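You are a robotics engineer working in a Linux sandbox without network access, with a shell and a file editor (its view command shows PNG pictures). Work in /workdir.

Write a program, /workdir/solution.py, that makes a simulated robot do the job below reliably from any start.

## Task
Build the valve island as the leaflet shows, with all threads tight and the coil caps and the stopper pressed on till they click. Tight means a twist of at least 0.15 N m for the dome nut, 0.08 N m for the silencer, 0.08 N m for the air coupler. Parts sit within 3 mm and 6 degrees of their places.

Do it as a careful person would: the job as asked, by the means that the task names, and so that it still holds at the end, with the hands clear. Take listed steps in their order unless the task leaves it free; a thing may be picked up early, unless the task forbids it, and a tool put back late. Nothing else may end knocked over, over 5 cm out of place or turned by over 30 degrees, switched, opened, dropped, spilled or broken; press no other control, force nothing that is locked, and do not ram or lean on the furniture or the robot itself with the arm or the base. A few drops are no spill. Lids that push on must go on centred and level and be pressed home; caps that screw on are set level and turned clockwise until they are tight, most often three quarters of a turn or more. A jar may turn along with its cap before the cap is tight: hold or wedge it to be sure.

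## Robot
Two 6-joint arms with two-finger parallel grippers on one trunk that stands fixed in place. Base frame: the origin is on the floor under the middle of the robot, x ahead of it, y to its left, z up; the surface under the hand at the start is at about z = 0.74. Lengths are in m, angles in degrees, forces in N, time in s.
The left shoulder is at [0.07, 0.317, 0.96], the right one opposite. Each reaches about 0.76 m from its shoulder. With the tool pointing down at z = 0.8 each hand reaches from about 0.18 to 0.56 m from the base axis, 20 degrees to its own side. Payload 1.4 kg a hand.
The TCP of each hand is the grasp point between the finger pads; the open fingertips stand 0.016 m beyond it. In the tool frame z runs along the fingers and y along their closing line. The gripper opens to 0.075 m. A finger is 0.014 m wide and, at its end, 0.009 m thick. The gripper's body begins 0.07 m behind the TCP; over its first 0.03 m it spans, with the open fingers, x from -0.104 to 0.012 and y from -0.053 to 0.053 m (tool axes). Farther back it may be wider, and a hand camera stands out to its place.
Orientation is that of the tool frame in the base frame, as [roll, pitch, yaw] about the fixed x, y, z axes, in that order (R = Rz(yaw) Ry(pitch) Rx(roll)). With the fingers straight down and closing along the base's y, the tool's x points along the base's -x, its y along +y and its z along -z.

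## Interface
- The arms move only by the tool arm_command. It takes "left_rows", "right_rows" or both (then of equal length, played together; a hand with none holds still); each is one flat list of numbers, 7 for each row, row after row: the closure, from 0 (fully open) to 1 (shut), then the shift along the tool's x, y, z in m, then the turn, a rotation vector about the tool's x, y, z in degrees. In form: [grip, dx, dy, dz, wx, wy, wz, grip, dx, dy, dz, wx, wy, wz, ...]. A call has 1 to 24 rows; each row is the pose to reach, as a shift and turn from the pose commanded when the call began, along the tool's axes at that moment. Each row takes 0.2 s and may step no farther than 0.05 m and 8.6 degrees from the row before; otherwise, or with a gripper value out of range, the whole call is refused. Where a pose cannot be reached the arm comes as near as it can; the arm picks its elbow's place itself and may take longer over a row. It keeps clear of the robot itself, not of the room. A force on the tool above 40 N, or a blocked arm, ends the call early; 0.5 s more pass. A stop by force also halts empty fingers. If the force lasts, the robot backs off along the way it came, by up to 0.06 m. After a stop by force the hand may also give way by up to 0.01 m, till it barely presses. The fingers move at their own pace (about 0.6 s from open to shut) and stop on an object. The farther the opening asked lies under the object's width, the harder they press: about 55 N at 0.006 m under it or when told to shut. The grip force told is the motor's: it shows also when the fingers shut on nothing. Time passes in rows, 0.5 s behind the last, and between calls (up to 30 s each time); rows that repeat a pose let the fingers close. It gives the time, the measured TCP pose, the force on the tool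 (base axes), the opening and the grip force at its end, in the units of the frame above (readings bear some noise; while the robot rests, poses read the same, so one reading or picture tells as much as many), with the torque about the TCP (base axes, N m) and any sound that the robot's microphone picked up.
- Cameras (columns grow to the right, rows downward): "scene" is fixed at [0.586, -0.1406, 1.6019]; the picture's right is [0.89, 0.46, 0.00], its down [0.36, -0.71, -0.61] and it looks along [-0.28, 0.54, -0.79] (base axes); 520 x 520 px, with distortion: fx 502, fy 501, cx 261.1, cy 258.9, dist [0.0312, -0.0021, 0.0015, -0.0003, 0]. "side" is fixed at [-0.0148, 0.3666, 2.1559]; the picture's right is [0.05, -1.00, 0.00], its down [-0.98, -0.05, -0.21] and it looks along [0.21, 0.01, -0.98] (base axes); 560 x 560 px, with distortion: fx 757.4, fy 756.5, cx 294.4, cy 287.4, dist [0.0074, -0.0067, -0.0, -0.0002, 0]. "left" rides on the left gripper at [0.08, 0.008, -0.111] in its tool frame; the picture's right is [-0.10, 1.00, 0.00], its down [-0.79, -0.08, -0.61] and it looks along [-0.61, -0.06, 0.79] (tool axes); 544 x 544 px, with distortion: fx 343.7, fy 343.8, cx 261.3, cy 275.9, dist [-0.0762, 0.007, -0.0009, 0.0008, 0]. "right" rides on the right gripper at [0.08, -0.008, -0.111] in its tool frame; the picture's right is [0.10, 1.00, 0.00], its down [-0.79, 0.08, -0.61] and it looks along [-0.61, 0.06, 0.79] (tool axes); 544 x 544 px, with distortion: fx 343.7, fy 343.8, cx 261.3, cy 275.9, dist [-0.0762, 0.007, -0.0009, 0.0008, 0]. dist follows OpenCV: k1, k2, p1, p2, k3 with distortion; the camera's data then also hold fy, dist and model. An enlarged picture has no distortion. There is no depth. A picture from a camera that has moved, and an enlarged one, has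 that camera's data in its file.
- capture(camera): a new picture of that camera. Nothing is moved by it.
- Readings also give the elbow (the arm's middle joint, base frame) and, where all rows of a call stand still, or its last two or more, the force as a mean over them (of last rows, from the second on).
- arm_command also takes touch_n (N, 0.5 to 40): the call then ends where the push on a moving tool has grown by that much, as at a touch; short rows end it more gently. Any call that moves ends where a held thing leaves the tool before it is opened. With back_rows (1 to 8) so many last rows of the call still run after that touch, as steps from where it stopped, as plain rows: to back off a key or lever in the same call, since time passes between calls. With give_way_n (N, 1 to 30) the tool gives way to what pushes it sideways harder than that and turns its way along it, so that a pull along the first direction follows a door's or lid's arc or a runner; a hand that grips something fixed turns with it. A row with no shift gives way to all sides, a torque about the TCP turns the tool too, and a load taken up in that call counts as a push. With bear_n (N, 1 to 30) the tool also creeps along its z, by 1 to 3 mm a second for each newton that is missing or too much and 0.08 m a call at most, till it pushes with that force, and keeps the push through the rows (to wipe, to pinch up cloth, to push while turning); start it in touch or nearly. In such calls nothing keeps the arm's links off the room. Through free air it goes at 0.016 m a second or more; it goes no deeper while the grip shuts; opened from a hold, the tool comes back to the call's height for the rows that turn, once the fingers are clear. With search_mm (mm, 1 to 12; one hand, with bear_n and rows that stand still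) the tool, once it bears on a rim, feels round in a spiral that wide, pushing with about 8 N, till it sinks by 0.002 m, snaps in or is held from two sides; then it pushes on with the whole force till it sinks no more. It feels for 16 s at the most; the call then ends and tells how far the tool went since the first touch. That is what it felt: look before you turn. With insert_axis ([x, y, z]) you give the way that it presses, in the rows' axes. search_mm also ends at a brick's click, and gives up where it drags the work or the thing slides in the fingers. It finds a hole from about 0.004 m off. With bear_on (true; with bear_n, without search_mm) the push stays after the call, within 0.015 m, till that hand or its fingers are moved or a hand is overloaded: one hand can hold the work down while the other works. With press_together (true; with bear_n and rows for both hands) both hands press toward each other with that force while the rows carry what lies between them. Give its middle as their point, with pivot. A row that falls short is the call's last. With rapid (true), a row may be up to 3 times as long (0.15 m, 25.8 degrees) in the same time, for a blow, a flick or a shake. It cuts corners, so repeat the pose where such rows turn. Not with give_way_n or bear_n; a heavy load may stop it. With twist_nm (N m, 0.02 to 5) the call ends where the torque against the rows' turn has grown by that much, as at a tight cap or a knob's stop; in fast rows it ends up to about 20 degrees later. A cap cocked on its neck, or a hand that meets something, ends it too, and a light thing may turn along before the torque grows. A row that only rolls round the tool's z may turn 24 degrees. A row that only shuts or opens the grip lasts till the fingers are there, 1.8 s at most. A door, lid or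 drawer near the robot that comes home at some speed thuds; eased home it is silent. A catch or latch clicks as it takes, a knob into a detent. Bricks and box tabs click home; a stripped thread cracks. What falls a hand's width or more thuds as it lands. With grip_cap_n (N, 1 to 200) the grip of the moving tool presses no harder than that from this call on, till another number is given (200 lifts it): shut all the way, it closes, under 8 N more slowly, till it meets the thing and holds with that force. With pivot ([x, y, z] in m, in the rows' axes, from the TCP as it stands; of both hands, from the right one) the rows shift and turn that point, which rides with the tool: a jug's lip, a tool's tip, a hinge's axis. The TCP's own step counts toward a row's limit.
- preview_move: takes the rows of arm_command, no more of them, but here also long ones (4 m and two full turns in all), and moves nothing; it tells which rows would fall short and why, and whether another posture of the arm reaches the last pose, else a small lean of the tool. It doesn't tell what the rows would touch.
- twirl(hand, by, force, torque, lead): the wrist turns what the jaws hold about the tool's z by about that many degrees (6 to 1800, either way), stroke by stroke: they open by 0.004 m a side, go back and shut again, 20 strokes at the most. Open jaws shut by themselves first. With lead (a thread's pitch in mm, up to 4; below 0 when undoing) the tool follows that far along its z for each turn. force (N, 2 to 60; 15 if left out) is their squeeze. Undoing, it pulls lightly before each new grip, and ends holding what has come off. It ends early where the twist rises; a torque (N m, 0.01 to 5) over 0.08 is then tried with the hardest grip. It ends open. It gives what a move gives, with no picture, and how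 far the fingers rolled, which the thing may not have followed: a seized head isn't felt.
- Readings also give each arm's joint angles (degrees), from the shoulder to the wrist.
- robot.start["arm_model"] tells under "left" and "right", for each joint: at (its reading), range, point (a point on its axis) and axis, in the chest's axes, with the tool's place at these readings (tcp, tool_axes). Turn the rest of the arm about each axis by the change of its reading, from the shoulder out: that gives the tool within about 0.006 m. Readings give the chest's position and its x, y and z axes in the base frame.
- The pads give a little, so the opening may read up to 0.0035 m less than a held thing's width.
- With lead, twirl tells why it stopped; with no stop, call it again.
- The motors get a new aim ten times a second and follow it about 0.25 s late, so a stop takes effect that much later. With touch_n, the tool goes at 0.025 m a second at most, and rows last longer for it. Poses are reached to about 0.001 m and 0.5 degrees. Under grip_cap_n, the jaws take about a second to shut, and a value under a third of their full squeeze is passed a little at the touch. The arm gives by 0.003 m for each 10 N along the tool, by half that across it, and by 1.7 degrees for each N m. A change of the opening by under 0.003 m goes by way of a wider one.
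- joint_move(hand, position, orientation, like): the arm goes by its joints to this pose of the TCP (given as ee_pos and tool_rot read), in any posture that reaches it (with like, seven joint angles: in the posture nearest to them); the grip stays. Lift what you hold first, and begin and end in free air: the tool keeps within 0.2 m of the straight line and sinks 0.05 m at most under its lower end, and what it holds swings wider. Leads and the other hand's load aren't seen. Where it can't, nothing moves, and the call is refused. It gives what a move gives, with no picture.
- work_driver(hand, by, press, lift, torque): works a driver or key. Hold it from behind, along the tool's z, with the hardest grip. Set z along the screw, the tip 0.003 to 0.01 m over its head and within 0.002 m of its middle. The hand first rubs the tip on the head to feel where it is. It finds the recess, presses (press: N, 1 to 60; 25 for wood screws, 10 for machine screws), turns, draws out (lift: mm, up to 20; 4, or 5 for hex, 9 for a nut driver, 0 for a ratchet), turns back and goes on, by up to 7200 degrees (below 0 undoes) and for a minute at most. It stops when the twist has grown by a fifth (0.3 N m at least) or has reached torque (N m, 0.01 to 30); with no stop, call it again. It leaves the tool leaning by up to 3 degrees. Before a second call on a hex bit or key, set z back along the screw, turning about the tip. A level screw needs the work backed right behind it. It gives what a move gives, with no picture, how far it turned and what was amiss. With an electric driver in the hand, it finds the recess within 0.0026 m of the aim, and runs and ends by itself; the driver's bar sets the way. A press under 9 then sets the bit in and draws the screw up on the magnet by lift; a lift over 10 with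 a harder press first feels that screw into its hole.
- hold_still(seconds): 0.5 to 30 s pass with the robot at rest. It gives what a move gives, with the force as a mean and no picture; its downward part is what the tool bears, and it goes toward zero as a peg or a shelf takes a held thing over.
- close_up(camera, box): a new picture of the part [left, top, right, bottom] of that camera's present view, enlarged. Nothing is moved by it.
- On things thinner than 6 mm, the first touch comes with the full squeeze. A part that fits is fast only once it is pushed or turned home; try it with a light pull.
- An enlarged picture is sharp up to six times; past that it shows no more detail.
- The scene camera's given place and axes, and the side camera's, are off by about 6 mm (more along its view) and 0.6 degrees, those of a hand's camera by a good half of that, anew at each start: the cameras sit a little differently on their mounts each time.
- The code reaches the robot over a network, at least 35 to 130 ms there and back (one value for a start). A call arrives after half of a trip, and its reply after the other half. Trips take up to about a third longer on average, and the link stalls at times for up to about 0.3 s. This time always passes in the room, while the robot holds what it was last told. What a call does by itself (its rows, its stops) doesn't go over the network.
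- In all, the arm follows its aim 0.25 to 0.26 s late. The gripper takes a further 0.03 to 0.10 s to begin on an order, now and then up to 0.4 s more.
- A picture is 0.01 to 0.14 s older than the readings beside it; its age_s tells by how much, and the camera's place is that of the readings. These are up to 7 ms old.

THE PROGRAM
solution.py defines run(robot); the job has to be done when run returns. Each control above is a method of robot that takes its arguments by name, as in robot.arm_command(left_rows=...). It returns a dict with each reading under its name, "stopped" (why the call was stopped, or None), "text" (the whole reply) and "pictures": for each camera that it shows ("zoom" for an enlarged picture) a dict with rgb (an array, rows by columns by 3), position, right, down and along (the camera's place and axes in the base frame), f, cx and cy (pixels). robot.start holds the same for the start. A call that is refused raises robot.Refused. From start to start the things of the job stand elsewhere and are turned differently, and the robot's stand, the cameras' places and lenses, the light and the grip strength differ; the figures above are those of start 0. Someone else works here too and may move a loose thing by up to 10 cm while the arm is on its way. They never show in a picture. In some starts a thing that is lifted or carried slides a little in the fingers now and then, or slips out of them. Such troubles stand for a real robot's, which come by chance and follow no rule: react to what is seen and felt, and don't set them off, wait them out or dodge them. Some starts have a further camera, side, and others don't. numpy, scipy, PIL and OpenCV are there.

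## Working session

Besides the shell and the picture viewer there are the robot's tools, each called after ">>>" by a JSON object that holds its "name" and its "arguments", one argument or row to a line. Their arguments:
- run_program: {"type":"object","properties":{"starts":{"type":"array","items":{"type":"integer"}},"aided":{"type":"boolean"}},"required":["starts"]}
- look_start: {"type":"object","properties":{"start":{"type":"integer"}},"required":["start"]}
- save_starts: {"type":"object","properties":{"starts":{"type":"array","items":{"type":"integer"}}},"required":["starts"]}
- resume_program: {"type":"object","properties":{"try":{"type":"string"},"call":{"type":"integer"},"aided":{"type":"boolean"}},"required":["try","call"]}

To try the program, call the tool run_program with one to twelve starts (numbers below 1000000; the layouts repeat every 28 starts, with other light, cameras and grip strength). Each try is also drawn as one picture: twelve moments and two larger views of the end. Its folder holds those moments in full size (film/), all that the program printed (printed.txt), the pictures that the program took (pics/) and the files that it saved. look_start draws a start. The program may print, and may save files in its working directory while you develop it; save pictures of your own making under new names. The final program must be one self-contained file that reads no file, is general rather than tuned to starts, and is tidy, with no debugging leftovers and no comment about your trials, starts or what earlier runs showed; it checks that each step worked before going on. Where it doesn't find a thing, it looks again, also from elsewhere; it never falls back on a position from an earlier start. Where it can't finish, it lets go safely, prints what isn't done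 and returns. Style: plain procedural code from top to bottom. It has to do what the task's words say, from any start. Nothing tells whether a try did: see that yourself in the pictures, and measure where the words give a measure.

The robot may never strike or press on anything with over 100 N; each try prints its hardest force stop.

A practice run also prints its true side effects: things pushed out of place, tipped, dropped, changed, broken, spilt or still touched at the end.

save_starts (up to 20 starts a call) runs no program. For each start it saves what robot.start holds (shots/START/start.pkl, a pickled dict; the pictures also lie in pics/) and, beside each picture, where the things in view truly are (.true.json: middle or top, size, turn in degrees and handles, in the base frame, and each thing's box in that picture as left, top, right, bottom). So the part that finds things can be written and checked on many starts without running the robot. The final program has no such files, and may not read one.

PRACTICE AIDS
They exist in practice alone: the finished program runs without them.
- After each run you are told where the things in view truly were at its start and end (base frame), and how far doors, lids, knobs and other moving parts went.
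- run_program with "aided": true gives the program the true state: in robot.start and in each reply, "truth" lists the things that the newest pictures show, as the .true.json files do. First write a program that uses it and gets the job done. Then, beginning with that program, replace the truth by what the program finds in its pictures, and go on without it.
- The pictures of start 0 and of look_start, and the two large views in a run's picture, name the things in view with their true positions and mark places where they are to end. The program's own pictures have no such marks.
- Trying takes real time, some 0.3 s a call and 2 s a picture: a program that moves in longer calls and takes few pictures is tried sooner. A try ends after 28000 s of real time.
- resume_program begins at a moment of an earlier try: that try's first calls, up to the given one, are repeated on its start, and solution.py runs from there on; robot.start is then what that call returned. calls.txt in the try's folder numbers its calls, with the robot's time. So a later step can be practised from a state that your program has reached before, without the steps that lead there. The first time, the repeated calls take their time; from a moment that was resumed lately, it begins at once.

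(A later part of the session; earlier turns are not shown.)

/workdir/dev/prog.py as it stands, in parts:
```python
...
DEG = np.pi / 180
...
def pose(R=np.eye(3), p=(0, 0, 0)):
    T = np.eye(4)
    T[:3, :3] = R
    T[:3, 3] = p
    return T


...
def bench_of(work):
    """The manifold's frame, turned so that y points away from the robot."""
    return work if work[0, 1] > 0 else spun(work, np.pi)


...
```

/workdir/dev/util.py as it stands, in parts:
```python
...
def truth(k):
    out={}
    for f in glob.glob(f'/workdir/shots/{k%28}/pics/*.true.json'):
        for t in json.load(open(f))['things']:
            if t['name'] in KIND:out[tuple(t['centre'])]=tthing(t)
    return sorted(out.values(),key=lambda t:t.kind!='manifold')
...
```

View /workdir/pics/s.png

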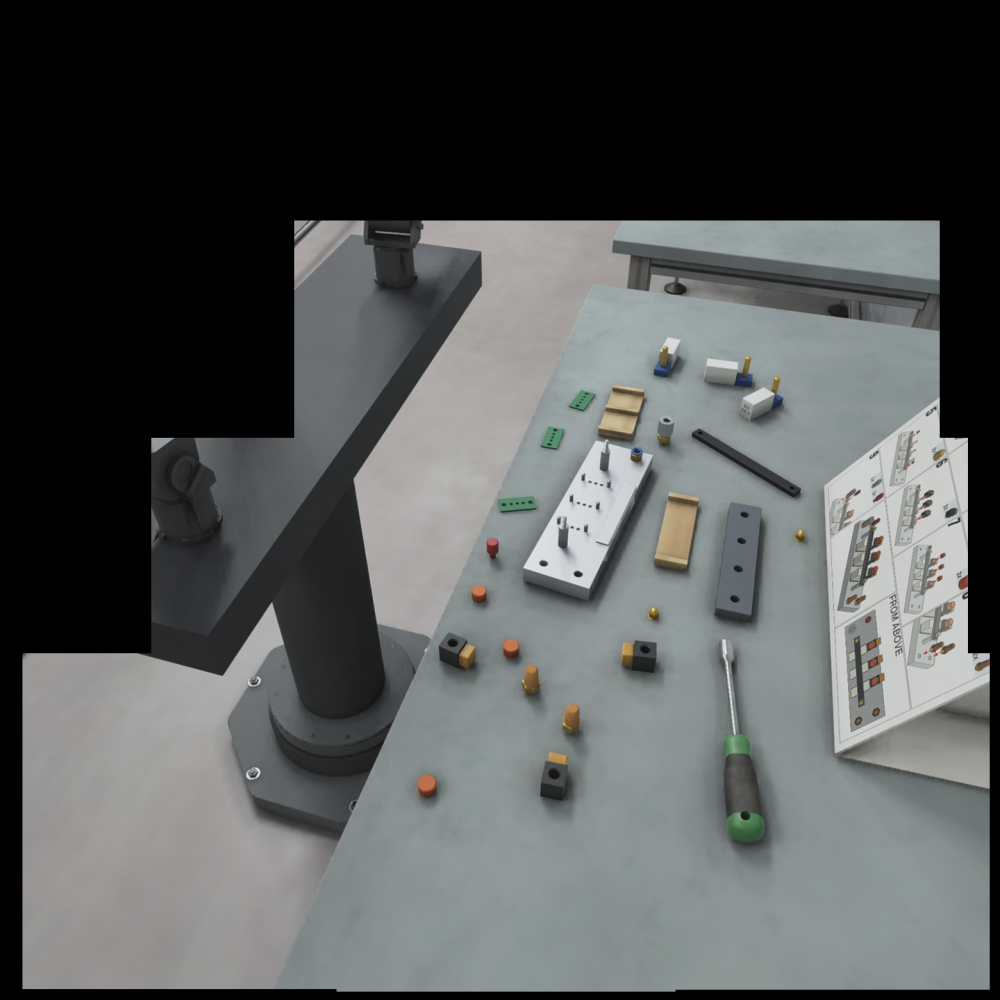

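```bash
cd /workdir; cat > dev/t.py <<'E'
from util import *
for k in range(28):
    t=truth(k)[0];b=bench_of(t.pose);print(k,(t.pose[:2,3]*1000).round(),'%.0f'%(np.arctan2(b[1,1],b[0,1])/DEG),end=' | ')
E
OMP_NUM_THREADS=1 python dev/t.py; echo; cat src/c_colours.py | cut -c1-200 | tail -22; cat src/j_grasps.py
```

```text
0 [270. 422.] -1 | 1 [463. -36.] -6 | 2 [249. 293.] -2 | 3 [ 408. -215.] 3 | 4 [467. -50.] -9 | 5 [428.  67.] -45 | 6 [412.  27.] -43 | 7 [356. 414.] 3 | 8 [ 405. -200.] 0 | 9 [468.  72.] 1 | 10 [400. -66.] 43 | 11 [451. -77.] 44 | 12 [ 305. -200.] 0 | 13 [411. -53.] 39 | 14 [465. -46.] -7 | 15 [340. 327.] 13 | 16 [355. 350.] 0 | 17 [428.  74.] 45 | 18 [322. 408.] 0 | 19 [467. -56.] 1 | 20 [305. 350.] 0 | 21 [ 407. -182.] 2 | 22 [484. -66.] 3 | 23 [413. -53.] 43 | 24 [361. 357.] 1 | 25 [480.  58.] 6 | 26 [463. 102.] -45 | 27 [355. 400.] 0 | 
    "brass": [(0.19, -0.67, 1.01, 1.63, 0.25, 0.00, 0.17, 0.03, 0.19, 0.23),
              (0.75, -0.68, 1.32, 2.27, 0.21, 0.00, 0.12, 0.06, 0.09, 0.14),
              (0.07, -0.01, 1.03, 2.17, 0.18, -0.08, 0.18, -0.03, 0.09, 0.20)],
    "green": [(0.18, -0.94, -2.00, 1.53, 0.25, -0.02, 0.28, 0.02, -0.20, 0.10),
              (0.73, -0.42, -2.15, 1.65, 0.15, 0.14, 0.21, -0.10, -0.14, 0.08),
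              (0.09, -0.42, -1.78, 1.82, 0.21, 0.11, 0.18, -0.08, -0.13, 0.09)],
    "black": [(0.03, -1.10, 0.75, 0.52, 0.21, 0.07, 0.26, 0.11, 0.35, 0.25),
              (0.36, -1.16, 0.09, -0.10, 0.22, -0.01, 0.17, 0.00, -0.02, 0.15),
              (0.62, -0.83, 0.20, -0.35, 0.21, 0.03, 0.13, 0.01, -0.04, 0.16)],
    "amber": [(0.75, -0.38, 1.64, 2.25, 0.26, -0.01, 0.11, 0.05, 0.07, 0.14),
              (0.25, -0.43, 1.35, 1.68, 0.34, -0.04, 0.21, -0.02, 0.27, 0.15)],
    "orange": [(0.42, -0.83, 2.31, 1.82, 0.20, 0.05, 0.17, 0.13, 0.26, 0.15),
               (0.58, -0.31, 2.33, 2.09, 0.14, -0.03, 0.12, -0.06, 0.11, 0.18)],
    "copper": [(0.92, -0.36, 1.79, 2.01, 0.21, -0.01, 0.08, 0.04, 0.02, 0.09),
               (0.08, -0.28, 1.56, 1.66, 0.18, -0.01, 0.14, 0.04, 0.13, 0.14)],
    "red": [(1.00, -0.73, 2.63, 0.20, 0.26, 0.04, 0.21, -0.01, 0.05, 0.14)],
    "wood": [(0.25, -0.57, 1.23, 1.48, 0.25, -0.01, 0.18, 0.01, 0.18, 0.13),
             (0.75, 0.01, 1.14, 1.46, 0.14, -0.06, 0.17, -0.06, 0.06, 0.12)],
    "rubber": [(1.00, -0.66, 0.50, 0.25, 0.18, 0.02, 0.11, 0.01, -0.01, 0.13)],
    "slate": [(0.20, -0.73, -0.02, -0.32, 0.17, -0.01, 0.11, -0.01, -0.01, 0.14),
              (0.80, -0.31, 0.01, -0.43, 0.11, 0.01, 0.09, 0.02, -0.01, 0.10)],
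}


# ---------------------------------------------------------------- choosing grasps
#
# A part goes to its seat in one grasp where that suits both ends. Otherwise it is taken
# in any way that works, and set down upright on a free spot from which a good grasp is open.

TIP = 16 * MM
HOVER = 35 * MM
TIP_CORNERS = np.array([[x, y, TIP] for x in (-6 * MM, 6 * MM) for y in (-0.5, 0.5)])
RELAY_COST = 3.5


def site(point, line, width, floor, force=30, cost=0.0):
    """Where a part is gripped: the point, the closing line's angle about z, the width, the tips' lowest height."""
    return Record(point=np.array(point) * MM, line=line * DEG, width=width * MM, floor=floor * MM, force=force, cost=cost)


SITES = {
    "gasket": [site((0, 0, 1.5), 90, 48, 0, 20), site((0, 0, 1.5), 0, 24, 0, 20, 1.0)],
    "valve": [site((0, 3, 21), 0, 22, 10)],
    "bar": [site((0, 0, 4), 90, 16, 1, 40)],
    "nut": [site((0, 0, 5.5), 90, 10, 3.5)],
    "coil": [site((0, 0, 18), 0, 22, 9)],
    "cap": [site((0, 0, 7), 0, 18, 2.5)],
    "silencer": [site((0, 0, 11), 90, 17, 9)],
    "coupler": [site((0, 0, 31), 0, 21.8, 20)],
    "stopper": [site((0, 0, 19), 0, 15, 12.5)],
}
SPARE_SITES = {
    "gasket": [site((0, y, 1.5), 0, 24, 0, 20, 0.5) for y in (-16, 16)],
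    "valve": [site((0, y, 23), 0, 22, 12, 50, 1.0) for y in (-16, 17)] + [site((0, 37, 40), line, 8.7, 33, 50, 2.5) for line in range(0, 180, 30)],
    "bar": [site((x, 0, 4), 90, 16, 1, 55, abs(x) / 30) for x in (-50, -25, 25, 50)],
    "silencer": [site((0, 0, 25), 0, 15, 17, cost=1.0)],
    "coil": [site((0, 6, 18), 90, 36, 9, cost=0.5), site((0, 18, 15), 0, 18.8, 7, cost=1.5)],
}
TILT_COST = {"gasket": 4, "valve": 1, "bar": 3, "nut": 6, "coil": 1, "cap": 2, "silencer": 6, "coupler": 6, "stopper": 2}


def grasp_at(place, flip, tilt, lean=0.0, skew=0.0):
    """The tool's pose in the part's frame: tilted about the closing line, and leaning or skewed away from square."""
    R = turn(2, place.line + (flip - 0.5) * np.pi + skew) @ turn(0, lean) @ turn(1, -tilt) @ FINGERS_DOWN
    G = pose(R, place.point - R[:, 2] * (7 + 7 * abs(tilt)) * MM)
    lowest = apply(G, TIP_CORNERS * [1, place.width + 8 * MM, 1])[:, 2].min()
    return moved(G, UP * max(place.floor - lowest, 0))


def grasps_for(kind, rough):
    """The ways to hold a part; the rough ones serve only to move it on the table."""
    flips = (0, 1) if MODELS[kind].symmetry == 1 else (0,)
    tilts = [-38, -30, -22, -12, 0, 12, 25, 35, 44, 51, 57, 63] if rough else [-22, -12, 0, 12, 25, 35]
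    twists = [(lean, skew) for lean in (0, -12, 12, -24, 24) for skew in (0, -14, 14, -26, 26)] if rough else [(0, 0)]
    grasps = []
    for place, flip, tilt in itertools.product(SITES[kind] + SPARE_SITES.get(kind, []) * rough, flips, np.array(tilts) * DEG):
        square = grasp_at(place, flip, tilt)
        for lean, skew in np.array(twists) * DEG:
            if (skew == 0 or MODELS[kind].symmetry in (1, 2)) and (lean == 0 or kind != "gasket") and abs(lean) * place.width < 10 * MM:
                cost = place.cost + (1.5 if rough else TILT_COST[kind]) * abs(tilt) + 14 * abs(lean) + 9 * abs(skew)
                grasps.append(Record(site=place, held=square, taken=grasp_at(place, flip, tilt, lean, skew), cost=cost,
                                     opening=place.width + (abs(lean) + abs(skew)) * 22 * MM))
    return grasps


GRASPS = {(kind, rough): grasps_for(kind, rough) for kind in SITES for rough in (False, True)}


def copies(repeats):
    """The turns about z under which a part stays the same."""
    return np.array([pose(turn(2, angle)) for angle in np.arange(repeats or 24) * 2 * np.pi / (repeats or 24)])


def backed_off(poses, distance):
    """Tool poses drawn back from a part: straight up, or along the fingers where they point down toward the robot."""
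    back = -poses[..., :3, 2]
    near = (poses[..., 0, 3] < 0.21) & (abs(poses[..., 1, 3]) < 0.48) & (back[..., 0] > 0)
    poses = poses.copy()
    poses[..., :3, 3] += distance * np.where(near[..., None], back, UP)
    return poses


def pose_costs(cell, hand, poses, opening, columns):
    """How awkward each tool pose is, along with the way to it; infinite where it cannot be had."""
    balls = hand_balls(opening)
    q, above = joints_for(cell, hand, poses), joints_for(cell, hand, backed_off(poses, HOVER))
    room = np.minimum(room_in_joints(q), room_in_joints(above))
    good = np.flatnonzero((room > 0) & (q[:, 0] * SIDE[hand] > -80 * DEG) & (above_table(poses, balls * [1, 1, 1, 0]) > -3 * MM))
    gaps = np.minimum(clearance(columns, poses[good], balls), above_table(poses[good], balls[balls[:, 2] < -0.015]) + 2 * MM)
    near = (gaps > -1.5 * MM) & (poses[good, 0, 3] < 0.36)
    gaps[near] -= ~(clear_of_itself(hand, q[good[near]]) & clear_of_itself(hand, above[good[near]]))
    costs = np.full(len(poses), np.inf)
    costs[good] = (np.where(gaps > -1.5 * MM, 3 * np.exp(-gaps / (3 * MM)), np.inf) + 3 * np.exp(-room[good] / (8 * DEG))
                   + 0.15 * q[good, 5] ** 2)
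    return costs


def grasp_costs(cell, hand, grasps, poses, margin, columns, taking=False):
    """The cost of the hand's pose for each grasp (rows) with the part at each pose (columns)."""
    tools = poses @ np.array([grasp.taken if taking else grasp.held for grasp in grasps])[:, None]
    openings = np.round([(grasp.opening if taking else grasp.site.width) / (2 * MM) for grasp in grasps]) * 2 * MM
    costs = np.empty(tools.shape[:2])
    for opening in np.unique(openings):
        some = openings == opening
        costs[some] = pose_costs(cell, hand, tools[some].reshape(-1, 4, 4), opening + 2 * margin, columns).reshape(some.sum(), -1)
    return costs


def seating_costs(cell, hand, seat, columns):
    """The cost of each good grasp at a seat, and the part's best pose there in the manifold's frame."""
    grasps = GRASPS[seat.kind, False]
    poses = seat.pose @ copies(ROUND if seat.kind in THREADED else MODELS[seat.kind].symmetry)
    costs = grasp_costs(cell, hand, grasps, manifold_pose(cell) @ poses, 2.5 * MM, columns)
    if seat.kind in THREADED:
        costs = np.mean([np.roll(costs, k, 1) for k in range(5)], 0)
    return costs.min(1) + [grasp.cost for grasp in grasps], poses[costs.argmin(1)]


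def taking_costs(cell, hand, thing, grasps, columns):
    """The cost of each grasp where a part now is, and which of its like poses that refers to; those like a failed one cost more."""
    poses = thing.pose @ copies(MODELS[thing.kind].symmetry)
    tools = poses @ np.array([grasp.taken for grasp in grasps])[:, None]
    costs = grasp_costs(cell, hand, grasps, poses, 5 * MM, columns, True) + 0.3 * norm(joints_for(cell, hand, tools) - cell.arms[hand].q)
    for failed in cell.tried:
        costs += 2.5 * np.exp(-norm((tools - failed)[..., :3, 3]) / 0.04 - ((tools - failed)[..., :3, :3] ** 2).sum((-1, -2)) / 1.5)
    return costs.min(1), poses[costs.argmin(1)]


def working_hands(cell):
    return [hand for hand, arm in cell.arms.items() if arm.calibrated]


def plan_direct(cell, thing, seat):
    """The best single grasp from a part's place to its seat."""
    columns, grasps = obstacles(cell, [thing]), GRASPS[thing.kind, False]
    plans = []
    for hand in working_hands(cell):
        there, starts = taking_costs(cell, hand, thing, grasps, columns)
        back, goals = seating_costs(cell, hand, seat, columns)
        k = (there + back).argmin()
        plans.append(Record(cost=there[k] + back[k], hand=hand, thing=thing, grasp=grasps[k], start=starts[k], seat=goals[k], spot=None))
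    return min(plans, key=lambda plan: plan.cost)


def free_spots(cell, thing, columns):
    """A few places on the table, well apart, with room round them and within easy reach."""
    places = table_places(cell.bench, (-0.42, 0.42), (-0.08, 0.24), 0.015)
    reach = np.array([norm((places - shoulder(hand))[:, :2]) for hand in working_hands(cell)])
    merits = np.minimum(gap_to(columns, places + [0, 0, 2 * MM]), 0.08) - 0.25 * abs(reach - 0.38).min(0)
    merits += 0.015 * (reach.max(0) < 0.5) - (places[:, 0] < 0.25)
    spots = []
    for k in np.argsort(-merits)[:500]:
        if len(spots) < 9 and all(norm(places[k] - spot) > 0.07 for spot in spots):
            spots.append(places[k])
    return spots


def body_balls(kind):
    """Points all over a part's outline, as balls without size."""
    solids = MODELS[kind].solids
    points = [np.linspace(a, b, int(norm(b - a) / (8 * MM)) + 2)[1:] for s in solids for ring in (s.a, s.b)
              for a, b in zip(ring[::1 + len(ring) // 8], np.roll(ring[::1 + len(ring) // 8], 1, 0))]
    return np.c_[np.vstack(points), np.zeros(sum(map(len, points)))]


def plan_relay(cell, thing, seat):
    """The best way to set a part down on a spot from which it can go to its seat."""
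    columns, kind = obstacles(cell, [thing]), thing.kind
    good, rough = GRASPS[kind, False], GRASPS[kind, True]
    spots = free_spots(cell, thing, columns)
    attitudes = [np.eye(4)] + [resting(MODELS[kind], thing.pose[2, :3])] * int(thing.pose[2, 2] < 0.7)
    poses = np.array([pose(turn(2, yaw), spot) @ T for T in attitudes for spot in spots for yaw in np.arange(12) * 30 * DEG])
    onward = np.min([(grasp_costs(cell, hand, good, poses[:12 * len(spots)], 5 * MM, columns)
                      + seating_costs(cell, hand, seat, columns)[0][:, None]).min(0) for hand in working_hands(cell)], 0)
    repeats = MODELS[kind].symmetry or 12
    onward = np.tile(onward.reshape(-1, repeats, 12 // repeats).min(1), repeats).ravel()
    onward = np.r_[np.minimum(onward, 30), np.full(len(poses) - len(onward), 40)]
    gaps = clearance(columns, poses, body_balls(kind))
    onward += np.where(gaps > 8 * MM, 3 * np.exp(-gaps / (8 * MM)), np.inf)
    best = Record(cost=np.inf)
    for hand in working_hands(cell):
        there, starts = taking_costs(cell, hand, thing, rough, columns)
        there += [grasp.cost for grasp in rough]
        order = [k for k in np.argsort(there) if there[k] < np.inf]
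        order = list({id(rough[k].held): k for k in order[::-1]}.values())
        for k in sorted(order, key=lambda k: there[k])[:14]:
            costs = there[k] + grasp_costs(cell, hand, [rough[k]], poses, 4 * MM, columns)[0] + onward
            costs += 2 * norm(poses[:, :3, 3] - thing.pose[:3, 3]) + RELAY_COST
            if costs.min() < best.cost:
                best = Record(cost=costs.min(), hand=hand, thing=thing, grasp=rough[k], start=starts[k], seat=None, spot=poses[costs.argmin()])
    return best


def plan_move(cell, things, seat):
    """The cheapest next move that brings one of some like parts to a seat or nearer to it, or None."""
    best = min((plan_direct(cell, thing, seat) for thing in things), key=lambda plan: plan.cost)
    if best.cost > RELAY_COST + 2:
        best = min([best] + [plan_relay(cell, thing, seat) for thing in things], key=lambda plan: plan.cost)
    return best if best.cost < np.inf else None
```

```bash
cd /workdir; cat dev/ed.py; cat src/f_motion.py src/k_handling.py
```

```text
import glob,re
def sub(old,new,count=1):
    hits=[f for f in sorted(glob.glob('/workdir/src/*.py')) if old in open(f).read()]
    assert len(hits)==1,(len(hits),old[:80])
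    s=open(hits[0]).read();assert count==0 or s.count(old)==count,(s.count(old),old[:80]);open(hits[0],'w').write(s.replace(old,new))
def put(code,after=None):
    """replace a top-level function (or add it after another one)"""
    code=code.strip('\n')+'\n';name=re.match(r'def (\w+)',code).group(1)
    for f in sorted(glob.glob('/workdir/src/*.py')):
        s=open(f).read();m=re.search(r'^def %s\(.*?(?=\n\n\n\S|\Z)'%(after or name),s,re.S|re.M)
        if m:
            old=m.group(0);tail='\n' if old.endswith('\n') else ''
            new=(old.rstrip('\n')+'\n\n\n' if after else '')+code.rstrip('\n')+tail
            open(f,'w').write(s[:m.start()]+new+s[m.end():]);return
    raise Exception('no '+name)
def drop(name):
    for f in sorted(glob.glob('/workdir/src/*.py')):
        s=open(f).read();m=re.search(r'\n\n^def %s\(.*?(?:\n(?=\n\n\S)|\Z)'%name,s,re.S|re.M)
        if m:open(f,'w').write(s[:m.start()]+s[m.end():]);return
    raise Exception('no '+name)


# ---------------------------------------------------------------- moving the soft arms
#
# A joint rests off its command by a bias and by its friction. A second filter learns both for each arm,
# with the shifts that the controller adds to its aim, and each row is commanded that much beyond its goal.

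LAG_USUAL = np.r_[np.zeros(15), np.array([0.33, 0.6, 0.45, 0.62, 0.62, 0.52]) * DEG, np.array([0.06, 0.05, 0.1]) * DEG]
LAG_DOUBT = np.r_[np.full(3, 5 * MM), np.full(3, 0.5 * DEG), np.array([0.1, 0.3, 0.3, 0.3, 0.3, 0.3, 0.06, 0.1, 0.5]) * DEG,
                  np.array([0.12, 0.35, 0.25, 0.2, 0.2, 0.2, 0.03, 0.04, 0.1]) * DEG]
AIM_LOST = np.diag(np.r_[np.full(3, 10 * MM), np.full(3, 1.5 * DEG)]) ** 2
AIM_SCATTER = np.diag(np.r_[0.5 * MM, 0.5 * MM, 0.75 * MM, np.full(3, 0.15 * DEG)]) ** 2
PRESLIDING = 0.13 * DEG
WRIST_DELAY = np.array([0, 0, 0, 1, 1, 1]) * 0.4
SETTLING_TIME = 1.15
NO_PUSH = np.zeros(6)


def lag_terms(q, lean):
    """The lag of each joint behind its command is this matrix times the arm's lag parameters."""
    load = np.diag(weight_torque(q))[:, 1:4]
    return np.hstack([np.zeros((6, 6)), np.eye(6), load, -np.diag(lean), -abs(load) * np.reshape(lean, (6, 1))])


def new_arm(hand, start):
    q = joints_read(start, hand)
    return Record(q=q, aim=forward(hand, q), lean=np.zeros(6), run_in=np.zeros(6),
                  opening=FULL_OPENING, width=start[hand + "_gripper_width"],
                  lag=LAG_USUAL.copy(), lag_doubt=np.diag(LAG_DOUBT) ** 2, mount=camera_mount(hand),
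                  force=np.zeros(3), moment=np.zeros(3), calibrated=False, load=np.zeros((0, 3)))


def learn_lag(arm, hand, free):
    """Compares where the joints came to rest with their command, and judges from that which way they lean."""
    command = backward(hand, arm.aim)
    friction = -lag_terms(arm.q, np.ones(6))[:, 15:] @ arm.lag[15:]
    A = lag_terms(arm.q, arm.lean)
    A[:, :6] = np.linalg.pinv(jacobian(hand, command), 0.01)
    gap = arm.q - command - A @ arm.lag
    noise = A[:, :6] @ AIM_SCATTER @ A[:, :6].T + np.diag(0.05 * DEG + friction * np.exp(-arm.run_in / (0.35 * DEG))) ** 2
    if free and gap @ np.linalg.solve(A @ arm.lag_doubt @ A.T + noise, gap) > 20:
        free = (abs(arm.q - command - lag_terms(arm.q, np.zeros(6)) @ arm.lag) > friction + 0.5 * DEG).any()
        arm.lag_doubt[:3, :3] += AIM_LOST[:3, :3] * (1 if free else 0.04)
    if free:
        gain = arm.lag_doubt @ A.T @ np.linalg.inv(A @ arm.lag_doubt @ A.T + noise)
        arm.lag = arm.lag + gain @ gap
        arm.lag_doubt = arm.lag_doubt - gain @ A @ arm.lag_doubt
        arm.aim = pose(shift(arm.lag[:6])[:3, :3] @ arm.aim[:3, :3], arm.aim[:3, 3] + arm.lag[:3])
        arm.lag[:6] = 0
    bias = lag_terms(arm.q, np.zeros(6)) @ arm.lag
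    felt = np.clip((backward(hand, arm.aim) + bias - arm.q) / np.maximum(friction, 0.1 * DEG), -1, 1)
    arm.run_in = arm.run_in * free
    arm.lean = np.where(arm.run_in > 0.6 * DEG, arm.lean, felt)


def take_readings(cell, reply):
    cell.clock = reply["clock"] - time.process_time()
    cell.sounds += reply["text"].partition("heard:")[2].partition("\n")[0]
    for hand, arm in cell.arms.items():
        q = joints_read(reply, hand)
        age_calibration(cell, hand, norm(q - arm.q))
        arm.q, arm.width = q, reply[hand + "_gripper_width"]
        arm.force = np.array(reply.get(hand + "_mean force", reply[hand + "_ft_force"]))
        arm.moment = np.array(reply[hand + "_moment"])


def lose_aim(cell, hand):
    """After a stop, or a move that the robot made by itself, its aim is only known to be near the tool."""
    arm = cell.arms[hand]
    arm.aim, arm.lean, arm.run_in = forward(hand, arm.q), np.zeros(6), np.zeros(6)
    arm.lag_doubt[:6, :6] += AIM_LOST


def row(q, opening=None, push=NO_PUSH):
    """One row of a move: joint readings to reach, the fingers' opening, and a force and torque to exert."""
    return Record(q=q, opening=opening, push=push)


def drive(cell, hand, rows, free=True, **options):
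    """Plays rows; free tells that they end touching nothing. Gives whether twist_nm ended them; other stops are mishaps."""
    arm = cell.arms[hand]
    q, lean, run_in, last, opening = arm.q, arm.lean, arm.run_in, arm.aim, arm.opening
    steps = []
    for r in rows:
        step = r.q - q
        run_in = np.where(step * lean >= 0, run_in, 0) + abs(step)
        q, lean = r.q, np.clip(lean + step / PRESLIDING, -1, 1)
        command = q - lag_terms(q, lean) @ arm.lag + WRIST_DELAY * step * (r is not rows[-1])
        if r.push.any():
            command = command + jacobian(hand, q).T @ r.push / STIFFNESS
        goal = forward(hand, np.clip(command, LOWEST - [0, 0, 6 * DEG, 0, 0, 0], HIGHEST))
        opening = opening if r.opening is None else r.opening
        gap = unshift(inverse(last) @ goal)
        n = int(max(norm(gap[:3]) / 0.049, norm(gap[3:]) / (8.5 * DEG))) + 1
        steps += [(last @ shift(gap * (k + 1) / n), opening) for k in range(n)]
        last = goal
    travel = norm(q - arm.q)
    for first in range(0, len(steps), 24):
        numbers, back, began = [], inverse(arm.aim), cell.clock
        for goal, opening in steps[first:first + 24]:
            x = unshift(back @ goal)
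            numbers += [np.clip(1 - opening / FULL_OPENING, 0, 1), *x[:3], *(x[3:] / DEG)]
        reply = cell.robot.arm_command(**{hand + "_rows": [float(x) for x in numbers]}, **options)
        take_readings(cell, reply)
        way = (goal - arm.aim)[:3, 3]
        carry = np.eye(len(arm.lag))
        carry[:3, 3:6] = np.cross(way, np.eye(3))
        arm.lag_doubt = carry @ arm.lag_doubt @ carry.T
        arm.aim, arm.opening = goal, opening
        if reply["stopped"] or "out of reach" in reply["text"]:
            lose_aim(cell, hand)
            if "twist_nm" in options and reply["stopped"] and "left the tool" not in reply["stopped"]:
                return True
            raise RuntimeError(reply["stopped"] or "a pose was out of reach")
        cell.extra = cell.clock - began - 0.2 * len(numbers) / 7
        if cell.extra > SETTLING_TIME:
            arm.lag_doubt[:3, :3] += np.eye(3) * min(MM + 0.03 * norm(way), 0.01) ** 2
    arm.lean, arm.run_in = lean, run_in
    arm.lag_doubt += np.diag(np.r_[np.full(3, 0.2 * MM), np.zeros(3), np.full(6, 0.08 * DEG * np.sqrt(travel + 0.02)), np.zeros(12)]) ** 2
    learn_lag(arm, hand, free and arm.force[2] < 3)
    return False


def straight(cell, hand, start, end, steps):
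    """Joint readings along a straight line between two true tool poses; steps are fractions of the way."""
    turning = unshift(inverse(start) @ end)[3:]
    poses = np.array([pose(start[:3, :3] @ shift([0, 0, 0, *turning * k])[:3, :3], start[:3, 3] + (end - start)[:3, 3] * k)
                      for k in [0.0, *steps]])
    lean = np.clip(np.diff(joints_for(cell, hand, poses), axis=0) / PRESLIDING, -1, 1)
    return list(joints_for(cell, hand, poses[1:], lean))


def paced(length, first, top, last):
    """Fractions of a way for rows whose steps grow from first up to top and shrink again to last."""
    marks, step = [0.0], first / 2
    while marks[-1] < length:
        step = min(2 * step, top, max(last, (length - marks[-1]) / 2.2))
        marks.append(marks[-1] + step)
    return np.array(marks[1:] or [1.0]) / (marks[-1] or 1.0)


def swing(hand, start, end):
    """Joint readings on the direct way between two postures, one for each row."""
    poses = [forward(hand, start + (end - start) * k / 6) for k in range(7)]
    gaps = np.array([unshift(inverse(a) @ b) for a, b in zip(poses, poses[1:])])
    n = int(6 * max(norm(gaps[:, :3]).max() / 0.045, norm(gaps[:, 3:]).max() / (7.8 * DEG))) + 1
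    return [start + (end - start) * (k + 1) / n for k in range(n)]


# ---------------------------------------------------------------- taking and putting down

LEAST_RATE = 0.05 * DEG / MM


def glide(cell, hand, poses, opening=None, last=4 * MM):
    """Moves the tool through true poses on straight lines, slowing down toward the last one."""
    postures, start = [], tool_pose(cell, hand)
    for end in poses:
        gap = unshift(inverse(start) @ end)
        postures += straight(cell, hand, start, end, paced(norm(gap[:3]) + 0.2 * norm(gap[3:]), 8 * MM, 0.03, last if end is poses[-1] else 0.02))
        start = end
    return drive(cell, hand, [row(q, opening) for q in postures + postures[-1:]])


def run_in(cell, hand, goal, heights):
    """Joint readings at some distances before a pose, on a straight way along which no joint stands still.

    A joint that keeps turning one way keeps its friction, so the error seen at one stop holds for the next.
    """
    J = jacobian(hand, joints_for(cell, hand, goal))
    way = (goal - backed_off(goal, 1.0))[:3, 3]
    rates = np.linalg.solve(J, np.r_[way, 0, 0, 0])
    rates[[0, 2, 5]] = np.array([1, np.sign(rates[2]), -1]) * np.maximum(abs(rates[[0, 2, 5]]) * [0, 1, 0], LEAST_RATE)
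    rates[[1, 3, 4]] = np.linalg.solve(J[:3, [1, 3, 4]], way - J[:3, [0, 2, 5]] @ rates[[0, 2, 5]])
    turning = J[3:] @ rates
    poses = [backed_off(goal, h) for h in heights]
    poses = np.array([pose(shift([0, 0, 0, *-turning * max(h, 0)])[:3, :3] @ T[:3, :3], T[:3, 3]) for h, T in zip(heights, poses)])
    return joints_for(cell, hand, poses, np.sign(rates))


def arrive(cell, hand, goal, height, opening=None, without=()):
    """Travels to the stop at a height before a pose."""
    first, *rest = run_in(cell, hand, goal, height + np.array([16, 8, 3, 0]) * MM)
    return travel(cell, hand, first, opening, without, rest)


def close_in(cell, hand, goal, height, free=True):
    """Goes on toward a pose till a height before it, taking up any error on the way."""
    arm = cell.arms[hand]
    now = norm((tool_pose(cell, hand) - goal)[:3, 3])
    k = paced(max(now - height, MM), 6 * MM, 10 * MM, 3 * MM)
    first, *rest = run_in(cell, hand, goal, [now, *now + (height - now) * k])
    taken_up = np.minimum(k * max(1, (now - height) / max(now - 2 * MM, MM)), 1)
    postures = [q + (arm.q - first) * (1 - share) for q, share in zip(rest, taken_up)]
    return drive(cell, hand, [row(q) for q in postures + postures[-1:]], free)


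def bear_down(cell, hand, goal, force):
    """Lowers the tool slowly to a pose, and presses down there."""
    start = tool_pose(cell, hand)
    postures = straight(cell, hand, start, goal, paced(norm((goal - start)[:3, 3]), 3 * MM, 4 * MM, 3 * MM))
    push = np.r_[-force * UP, 0, 0, 0]
    return drive(cell, hand, [row(q) for q in postures] + [row(postures[-1], push=push * k) for k in (0.5, 1, 1)], free=False)


def work_fingers(cell, hand, opening, force=None):
    """Opens or shuts the fingers where they are; shut, they press with the force."""
    options = {} if force is None else {"grip_cap_n": float(force)}
    rows = [float(np.clip(1 - opening / FULL_OPENING, 0, 1)), 0, 0, 0, 0, 0, 0]
    take_readings(cell, cell.robot.arm_command(**{hand + "_rows": rows}, **options))
    cell.arms[hand].opening = opening


def others_than(cell, thing):
    return [other for other in cell.things if other is not thing]


def measure_part(cell, view, thing):
    """Finds the followed part in a view."""
    least = 0.25 if thing.kind == "coupler" else 0.4
    fit = measure(cell, view, MODELS[thing.kind], lambda x: part_pose(cell, x), others_than(cell, thing), least)
    thing.pose = part_pose(cell)
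    return fit


def view_part(cell, hand, thing, margin):
    """An enlarged picture of the followed part."""
    thing.pose = part_pose(cell)
    return shoot(cell, hand, middle_of(thing), MODELS[thing.kind].radius + margin)


def held_pose(cell):
    return cell.part_start @ shift(cell.x[PART])


def loosen_grip(cell, doubt):
    """Admits that the held part may have slid between the pads."""
    frame = tool_pose(cell, cell.holder) @ pose(p=0.5 * TIP * UP)
    loosen_part(cell, frame, doubt * np.array([1, 0.1, 1, 10, 50, 10]))


def find_in_hand(cell, view, thing):
    """Measures the held part, allowing for ever larger slides if it isn't where it was."""
    for doubt in (0, 1.5 * MM, 5 * MM):
        loosen_grip(cell, doubt)
        if measure_part(cell, view, thing):
            cell.arms[cell.holder].load = apply(held_pose(cell), body_balls(thing.kind)[:, :3])
            return
    raise RuntimeError(f"the {thing.kind} is not in the fingers as it was")


def follow(cell, thing):
    """Has the filter follow a loose part from its last known place."""
    spin = min(3 * MM / MODELS[thing.kind].radius, 0.3) if MODELS[thing.kind].symmetry != ROUND or thing.pose[2, 2] < 0.9 else 0.01
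    level = abs(apply(thing.pose, MODELS[thing.kind].corners)[:, 2].min() - TABLE) < 1.5 * MM and not crowded(thing, cell.things)
    set_part(cell, thing.pose, [4 * MM, 4 * MM, 0.3 * MM, 0.005, 0.005, spin] if level else [4 * MM, 4 * MM, 2.5 * MM, 0.07, 0.07, spin])


def note_grip(cell, hand, place):
    """Tells the filter that the fingers have drawn the part to their middle and squared it."""
    reframe_part(cell, hand)
    frame = pose(tool_pose(cell, hand)[:3, :3], apply(part_pose(cell), place.point))
    loosen_part(cell, frame, [0.7 * MM, 3 * MM, 0.4 * MM, 4 * DEG, 1 * DEG, 10 * DEG])
    line = turn(2, place.line)[:, 0]

    def misfit(x):
        held = cell.part_start @ shift(x[PART])
        return np.array([apply(held, place.point)[1], held[0, :3] @ line, held[2, :3] @ line])
    learn(cell, misfit, np.diag(np.array([0.3 * MM, 0.7 * DEG, 0.5 * DEG]) ** -2.0))


def depth_of(thing, tool):
    """How far under a part's top the fingertips stand at a tool pose."""
    return apply(thing.pose, MODELS[thing.kind].corners)[:, 2].max() - apply(tool, TIP * UP)[2]


def best_opening(cell, thing, tool, width):
    """The opening that leaves the fingers most room between a part and all that is round it."""
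    openings, columns = np.minimum(width + np.arange(6, 25, 3) * MM, FULL_OPENING), obstacles(cell, [thing])
    gaps = np.array([min(clearance(columns, tool[None], balls)[0], above_table(tool[None], balls)[0] + 7 * MM)
                     for balls in map(hand_balls, openings)])
    return openings[(np.exp((width - openings) / (6 * MM)) + np.exp(-gaps / (3 * MM))).argmin()]


def hover_over(cell, plan):
    """Brings the open fingers over a part and measures it; tells whether the planned grasp still suits it."""
    hand, thing, grasp = plan.hand, plan.thing, plan.grasp
    for attempt in range(3):
        goal = thing.pose @ grasp.taken
        arrive(cell, hand, goal, max(HOVER, depth_of(thing, goal) + 12 * MM), best_opening(cell, thing, goal, grasp.opening))
        follow(cell, thing)
        if not measure_part(cell, view_part(cell, hand, thing, 0.018), thing):
            cell.things = others_than(cell, thing)
            take_stock(cell, shoot(cell, hand))
            return False
        gap = unshift(inverse(goal) @ thing.pose @ grasp.taken)
        if grasp_costs(cell, hand, [grasp], thing.pose[None], 4 * MM, obstacles(cell, [thing]), True) == np.inf:
            return False
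        if norm(gap[:3]) < 7 * MM and norm(gap[3:]) < 6 * DEG:
            return True
    return False


def reach_grip(cell, hand, goal, place):
    """Lowers the open fingers round a part and corrects where they end; for a flat part they come down on its support."""
    beyond = 0 if place.floor else -3 * MM
    close_in(cell, hand, goal, beyond, bool(place.floor))
    for attempt in range(3):
        miss = (tool_pose(cell, hand) - goal)[:3, 3]
        if norm(miss @ goal[:3, :3] * [1, 0.7, 1]) < 2.5 * MM or not place.floor:
            break
        if attempt < 2 and cell.arms[hand].force[2] < 4:
            glide(cell, hand, [goal], last=2 * MM)
    if miss[2] > 3.5 * MM:
        raise RuntimeError("the fingers are held up on their way down")


def shut_on(cell, hand, thing, place):
    """Grips a part, and checks its width."""
    work_fingers(cell, hand, 0, place.force)
    if not -2.5 * MM < cell.arms[hand].width - place.width < 4.5 * MM:
        raise RuntimeError(f"the fingers missed the {thing.kind}")


def take(cell, plan):
    """Grips a part and lifts it; gives False where it turns out to lie otherwise than planned."""
    hand, thing, grasp = plan.hand, plan.thing, plan.grasp
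    thing.pose, cell.handled = plan.start, thing
    cell.tried.append(plan.start @ grasp.taken)
    if not hover_over(cell, plan):
        return False
    close_in(cell, hand, thing.pose @ grasp.taken, 12 * MM)
    measure_part(cell, view_part(cell, hand, thing, 0.01), thing)
    reach_grip(cell, hand, thing.pose @ grasp.taken, grasp.site)
    shut_on(cell, hand, thing, grasp.site)
    note_grip(cell, hand, grasp.site)
    glide(cell, hand, [backed_off(tool_pose(cell, hand), HOVER)], last=0.015)
    find_in_hand(cell, view_part(cell, hand, thing, 0.008), thing)
    cell.tried.pop()
    return True


def let_go(cell, hand, thing):
    """Opens the fingers a little and draws them up, clear of the part; the robot may have eased its aim meanwhile."""
    arm, tool = cell.arms[hand], tool_pose(cell, hand)
    reframe_part(cell, None)
    thing.pose, arm.load = part_pose(cell), np.zeros((0, 3))
    work_fingers(cell, hand, best_opening(cell, thing, tool, arm.width) * 0.7 + arm.width * 0.3)
    arm.lag_doubt[:3, :3] += 0.15 * AIM_LOST[:3, :3]
    glide(cell, hand, [backed_off(tool, max(depth_of(thing, tool) + 12 * MM, 25 * MM))], last=0.015)


def set_down(cell, hand, thing, spot):
    """Puts the held part at a pose on the table."""
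    arrive(cell, hand, spot @ inverse(held_pose(cell)), 20 * MM, without=[thing])
    loosen_grip(cell, 0.3 * MM)
    measure_part(cell, view_part(cell, hand, thing, 0.008), thing)
    close_in(cell, hand, spot @ inverse(held_pose(cell)), -2.5 * MM, False)
    let_go(cell, hand, thing)
    thing.pose = pose(spot[:3, :3], [*thing.pose[:2, 3], spot[2, 3]])


def put_aside(cell, thing):
    """Sets the held part down on a free spot nearby, upright if its grip allows."""
    hand, columns = cell.holder, obstacles(cell, [thing])
    shape, up = MODELS[thing.kind], part_pose(cell)[2, :3]
    attitudes = [np.eye(4), resting(shape, up)]
    poses = np.array([pose(turn(2, yaw), spot) @ T for T in attitudes for spot in free_spots(cell, thing, columns) for yaw in np.arange(12) * 30 * DEG])
    costs = pose_costs(cell, hand, poses @ inverse(held_pose(cell)), cell.arms[hand].width + 8 * MM, columns)
    costs += 3 * np.exp(-clearance(columns, poses, body_balls(thing.kind)) / (8 * MM)) + 3 * norm(poses[:, :3, 3] - part_pose(cell)[:3, 3])
    costs[len(costs) // 2:] += 10
    set_down(cell, hand, thing, poses[costs.argmin()])
```

```bash
cd /workdir; cat src/l_mounting.py; grep -n "def set_manifold" -A22 src/e_calibration.py; grep -n "^def " src/e_calibration.py src/a_geometry.py | cut -d: -f3- | tr '\n' ' '
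```

```text
# ---------------------------------------------------------------- fitting parts on the manifold

PRESSED = ("cap", "stopper")


def over_seat(cell, seat, height):
    """The tool's pose that holds the part at a height over a pose on the manifold."""
    return moved(manifold_pose(cell) @ seat, UP * height) @ inverse(held_pose(cell))


def seat_error(cell, seat, x=None):
    """How the followed part lies off a pose on the manifold, along and about the manifold's axes."""
    return unshift(pose(p=-seat[:3, 3]) @ inverse(manifold_pose(cell, x)) @ part_pose(cell, x) @ inverse(pose(seat[:3, :3])))


def look_at_seat(cell, thing, whole=False):
    """Measures the manifold and the held part in one picture, after a wider one if asked."""
    if whole:
        thing.pose = part_pose(cell)
        find_work(cell, shoot(cell, cell.holder))
    view = view_part(cell, cell.holder, thing, max(0.045 - MODELS[thing.kind].radius, 0.012))
    if not measure_manifold(cell, view) and not whole:
        find_work(cell, shoot(cell, cell.holder))
    find_in_hand(cell, view, thing)


def enter(cell, plan, seat):
    """Lowers the held part onto its pins or stud, or into its hole; where it lands beside them, it hops and tries again."""
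    hand, thing, goal, entry = plan.hand, plan.thing, plan.seat, seat.entry
    arrive(cell, hand, over_seat(cell, goal, entry), 22 * MM, without=[thing])
    loosen_grip(cell, 0.3 * MM)
    look_at_seat(cell, thing, True)
    for attempt in range(10):
        if pose_costs(cell, hand, over_seat(cell, goal, seat.rest)[None], cell.arms[hand].width, obstacles(cell, [thing])) == np.inf:
            raise RuntimeError(f"the {thing.kind} has slid too far in the fingers")
        if attempt or norm(seat_error(cell, goal)[:2]) > 6 * MM or norm(seat_error(cell, goal)[3:]) > 4 * DEG:
            arrive(cell, hand, over_seat(cell, goal, entry), 8 * MM, without=[thing])
        else:
            close_in(cell, hand, over_seat(cell, goal, entry), 9 * MM)
        look_at_seat(cell, thing)
        close_in(cell, hand, over_seat(cell, goal, entry), -6 * MM - seat.rest / 3, False)
        loosen_manifold(cell, 0.7 * MM)
        loosen_grip(cell, 0.3 * MM)
        look_at_seat(cell, thing)
        height = seat_error(cell, goal)[2]
        if thing.kind in THREADED and not seat.rest < height < entry and (height < entry or cell.arms[hand].force[2] > 2):
            learn(cell, lambda x: seat_error(cell, goal, x)[2:3] - np.clip(height, seat.rest, entry), np.eye(1) / (0.4 * MM) ** 2)
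        error = seat_error(cell, goal)
        sunk = error[2] < max(entry - 3 * MM, (entry + seat.rest) / 2) + 1.5 * MM * (thing.kind == "nut")
        if sunk and norm(error[:2]) < (1.7 * MM if thing.kind == "nut" else 2.5 * MM):
            learn(cell, lambda x: seat_error(cell, goal, x)[:2], np.eye(2) / (0.4 * MM) ** 2)
            thing.seat, thing.fast = moved(goal, UP * seat.rest), False
            return
        glide(cell, hand, [moved(tool_pose(cell, hand), UP * (entry + 10 * MM - error[2]))], last=0.01)
        loosen_manifold(cell, 0.7 * MM)
    raise RuntimeError(f"the {thing.kind} does not go onto its seat")


def press_home(cell, hand, thing):
    """Presses the held part down ever harder till it clicks; one that stays silent is fast only if it is as low as its seat."""
    work_fingers(cell, hand, 0, 55)
    for force in (8, 14, 20, 27):
        if not cell.sounds:
            bear_down(cell, hand, over_seat(cell, thing.seat, 0), force)
    bear_down(cell, hand, tool_pose(cell, hand), 0)
    thing.presses = getattr(thing, "presses", 0) + 1
    thing.fast = bool(cell.sounds) or thing.presses > 2


def check_seat(cell, hand, thing, seat):
    """Looks whether a part that was let go sits on its seat; one that does not is loose again."""
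    loosen_manifold(cell, 1.5 * MM)
    refresh(cell)
    goal, thing.seat = pose(thing.seat[:3, :3], seat.pose[:3, 3]), None
    find_work(cell, shoot(cell, hand))
    for doubt in (1, 3):
        set_part(cell, manifold_pose(cell) @ goal, doubt * np.array([0.7 * MM, 0.7 * MM, 1.5 * MM, 2 * DEG, 2 * DEG, 2 * DEG]))
        if measure_part(cell, view_part(cell, hand, thing, 0.012), thing):
            break
    else:
        raise RuntimeError(f"the {thing.kind} is not on its seat")
    error = seat_error(cell, goal)
    if norm(error[:3]) > 2.5 * MM or norm(error[3:5]) > 5 * DEG:
        raise RuntimeError(f"the {thing.kind} does not sit right")
    thing.seat = goal
    remodel(cell)


# ---------------------------------------------------------------- screwing
#
# A part is run down its thread in long strokes, till the twist rises. Then it is gripped anew,
# by its flats where they can be had, and turned on slowly till the twist is well over the one asked.

STROKE_STEP = 10 * DEG
PITCH = 1 * MM
TIGHT = {"nut": 0.15, "silencer": 0.08, "coupler": 0.08}
TURNING_SITES = {"nut": [site((0, 0, 5.5), 90, 10, 3.5, 55)],
                 "silencer": [site((0, 0, 28), 90, 14.6, 21, 55), site((0, 0, 11), 90, 17, 9, 55)],
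                 "coupler": [site((0, 0, 34), 90, 21.8, 26, 55)]}
FLATS = (10 * MM, 17 * MM)


def stroke_costs(cell, hand, thing, start, width):
    """The cost of each pose of a clockwise turn about a part from a tool pose, with shut and with open fingers."""
    poses = np.array([spun(start, -k * STROKE_STEP, thing.pose[:3, 3]) for k in range(36)])
    columns = obstacles(cell, [thing])
    return [pose_costs(cell, hand, poses, width + margin, columns) for margin in (4 * MM, 10 * MM)]


def longest_stroke(shut, wide, most):
    """The merit and the angle of the best stroke from the first of some poses."""
    ahead = np.arange(1, int(most / STROKE_STEP + 1.5))
    merits = ahead * STROKE_STEP * max(1, 2 / most) - np.cumsum(np.where(shut[ahead] < 2.5, 0.1 * shut[ahead] ** 2, np.inf)) - 0.4 * wide[ahead]
    return merits.max(), ahead[merits.argmax()] * STROKE_STEP * np.isfinite(merits.max())


def plan_stroke(cell, thing, places, most, last_hand):
    """The best stroke at the first of some sites that allows one: the hand, its pose in the manifold's frame and the angle."""
    for place in places:
        best = Record(merit=-np.inf)
        for hand, tilt in itertools.product(working_hands(cell), np.array([0, 15, 28, -12]) * DEG):
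            start = thing.pose @ grasp_at(place, 0, tilt)
            shut, wide = stroke_costs(cell, hand, thing, start, place.width)
            for k in range(0, 36, 6 if place.width in FLATS else 1):
                merit, angle = longest_stroke(np.roll(shut, -k), np.roll(wide, -k), most)
                merit -= 0.6 * wide[k] + 2 * abs(tilt) + 0.5 * (hand != last_hand)
                if merit > best.merit:
                    grip = inverse(thing.pose) @ spun(start, -k * STROKE_STEP, thing.pose[:3, 3])
                    best = Record(merit=merit, hand=hand, site=place, grip=grip, angle=angle)
        if best.merit > -np.inf:
            return best
    raise RuntimeError(f"no hand has room to turn the {thing.kind}")


def grip_seated(cell, hand, thing, grip, place):
    """Grips a part that is on the manifold; grip is the tool's pose in the part's frame."""
    for attempt in range(3):
        goal = thing.pose @ grip
        arrive(cell, hand, goal, depth_of(thing, goal) + 8 * MM, best_opening(cell, thing, goal, place.width))
        view = shoot(cell, hand, middle_of(thing), 0.055)
        if not measure_manifold(cell, view):
            find_work(cell, shoot(cell, hand))
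        set_part(cell, thing.pose, np.array([0.3 * MM, 0.3 * MM, 0.5 * MM, 0.5 * DEG, 0.5 * DEG, 8 * DEG]))
        if place.width in FLATS and measure_part(cell, view, thing):
            thing.seat = spun(thing.seat, seat_error(cell, thing.seat)[5])
        refresh(cell)
        gap = unshift(inverse(goal) @ thing.pose @ grip)
        if norm(gap[:3]) < 7 * MM and norm(gap[3:]) < 12 * DEG:
            break
    reach_grip(cell, hand, thing.pose @ grip, place)
    shut_on(cell, hand, thing, place)
    set_part(cell, thing.pose, np.full(6, 0.5 * MM))
    reframe_part(cell, hand)


def turn_held(cell, hand, thing, angle, pace, twist):
    """Turns the held part clockwise about its own axis, bearing lightly on it; tells whether the twist rose that much."""
    n, start = int(angle / pace) + 1, tool_pose(cell, hand)
    poses = np.array([spun(start, -angle * k / n, part_pose(cell)[:3, 3]) for k in range(n + 1)])
    lean = np.clip(np.diff(joints_for(cell, hand, poses), axis=0) / PRESLIDING, -1, 1)
    postures = list(joints_for(cell, hand, poses[1:], lean))
    risen = drive(cell, hand, [row(q, push=np.r_[-2 * UP, 0, 0, 0]) for q in postures + postures[-1:]], False, twist_nm=float(twist))
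    turned = (0.5 - unshift(tool_pose(cell, hand) @ inverse(start))[5]) % (2 * np.pi) - 0.5
    thing.seat = moved(spun(thing.seat, seat_error(cell, thing.seat)[5]), -UP * PITCH * turned / (2 * np.pi))
    return risen


def start_thread(cell, hand, thing):
    """Gives the part its first turn, and feels by a light pull whether its thread has caught."""
    angle = longest_stroke(*stroke_costs(cell, hand, thing, tool_pose(cell, hand), cell.arms[hand].width), 150 * DEG)[1]
    height = tool_pose(cell, hand)[2, 3]
    turn_held(cell, hand, thing, max(angle, 30 * DEG), 7 * DEG, 0.2)
    if cell.arms[hand].force[2] > -2.5:
        bear_down(cell, hand, moved(tool_pose(cell, hand), 3 * MM * UP), -3)
    if tool_pose(cell, hand)[2, 3] > height + 5 * MM:
        thing.seat = None
        raise RuntimeError(f"the thread of the {thing.kind} has not caught")
    let_go(cell, hand, thing)


def screw_in(cell, hand, thing, seat):
    """Turns a part in its thread, stroke by stroke, till it is tight; gives the hand that did it."""
    snug, pulls, sites = False, 0, TURNING_SITES[thing.kind]
    for attempt in range(50):
        loosen_manifold(cell, 2 * MM)
        refresh(cell)
        left = (thing.seat - seat.pose)[2, 3] / PITCH * 2 * np.pi
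        stroke = plan_stroke(cell, thing, sites[::-1] if snug else sites, (40 if snug else 240) * DEG, hand)
        hand = stroke.hand
        grip_seated(cell, hand, thing, stroke.grip, stroke.site)
        if snug:
            thing.fast = turn_held(cell, hand, thing, stroke.angle, 2.5 * DEG, TIGHT[thing.kind] * max(1.45 - 0.12 * pulls, 1.1))
            thing.fast &= left < 300 * DEG or pulls > 1
            snug, pulls = False, pulls + 1
        else:
            snug = turn_held(cell, hand, thing, stroke.angle, 7 * DEG, 0.15 if left - stroke.angle > 300 * DEG else 0.065)
            snug |= left - stroke.angle < -300 * DEG
        thing.seat[2, 3] = max(thing.seat[2, 3], seat.pose[2, 3] - PITCH)
        let_go(cell, hand, thing)
        if thing.fast:
            return hand
    raise RuntimeError(f"the {thing.kind} does not come tight")
77:def set_manifold(cell, T, doubt):
78-    cell.manifold_start = pose(turn(2, np.arctan2(T[1, 0], T[0, 0])), [T[0, 3], T[1, 3], TABLE])
79-    restart(cell, MANIFOLD, np.diag([doubt, doubt, doubt / 0.15]) ** 2)
80-
81-
82-def loosen_manifold(cell, doubt):
83-    cell.P[MANIFOLD, MANIFOLD] += np.diag([doubt, doubt, doubt / 0.1]) ** 2
84-
85-
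86-def set_part(cell, T, doubt):
87-    """Starts to follow a part that is not held; doubt is given along and about the base axes."""
88-    to_own = np.kron(np.eye(2), T[:3, :3].T)
89-    cell.part_start, cell.holder = T, None
90-    restart(cell, PART, to_own @ np.diag(doubt) ** 2 @ to_own.T)
91-
92-
93-def reframe_part(cell, holder):
94-    """Hands the followed part over to a hand's frame, or back to the base frame."""
95-    def in_new_frame(x):
96-        return part_pose(cell, x) if holder is None else inverse(tool_pose(cell, holder, x)) @ part_pose(cell, x)
97-    start = in_new_frame(cell.x)
98-    change = np.eye(len(cell.x))
99-    change[PART] = slope(lambda x: unshift(inverse(start) @ in_new_frame(x)), cell.x)
def camera_mount(hand): def joint_error(x, hand, q, lean): def tool_pose(cell, hand, x=None, q=None): def camera_in_tool(cell, hand, x=None): def camera_pose(cell, hand, x=None): def manifold_pose(cell, x=None): def part_pose(cell, x=None): def joints_for(cell, hand, T, lean=0.0): def restart(cell, where, covariance): def set_manifold(cell, T, doubt): def loosen_manifold(cell, doubt): def set_part(cell, T, doubt): def reframe_part(cell, holder): def loosen_part(cell, frame, doubt): def age_calibration(cell, hand, travel): def learn(cell, misfit, H, pull=0.0, limit=np.inf): def doubt_of(cell, place): def learn_fit(cell, place, fit, limit=np.inf): def turn(axis, angle): def pose(R=np.eye(3), p=(0, 0, 0)): def inverse(T): def apply(T, points): def shift(x): def unshift(T): def moved(T, step): def spun(T, angle, centre=None): def norm(v): def slope(function, x, columns=None): def spread_about(T, centre, doubt): def shoulder(hand): def linkage(hand, q): def forward(hand, q): def jacobian(hand, q): def backward(hand, T): def weight_torque(q): def joints_read(reply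, hand): def pointing(p, yaw, tilt=0.0): 
```

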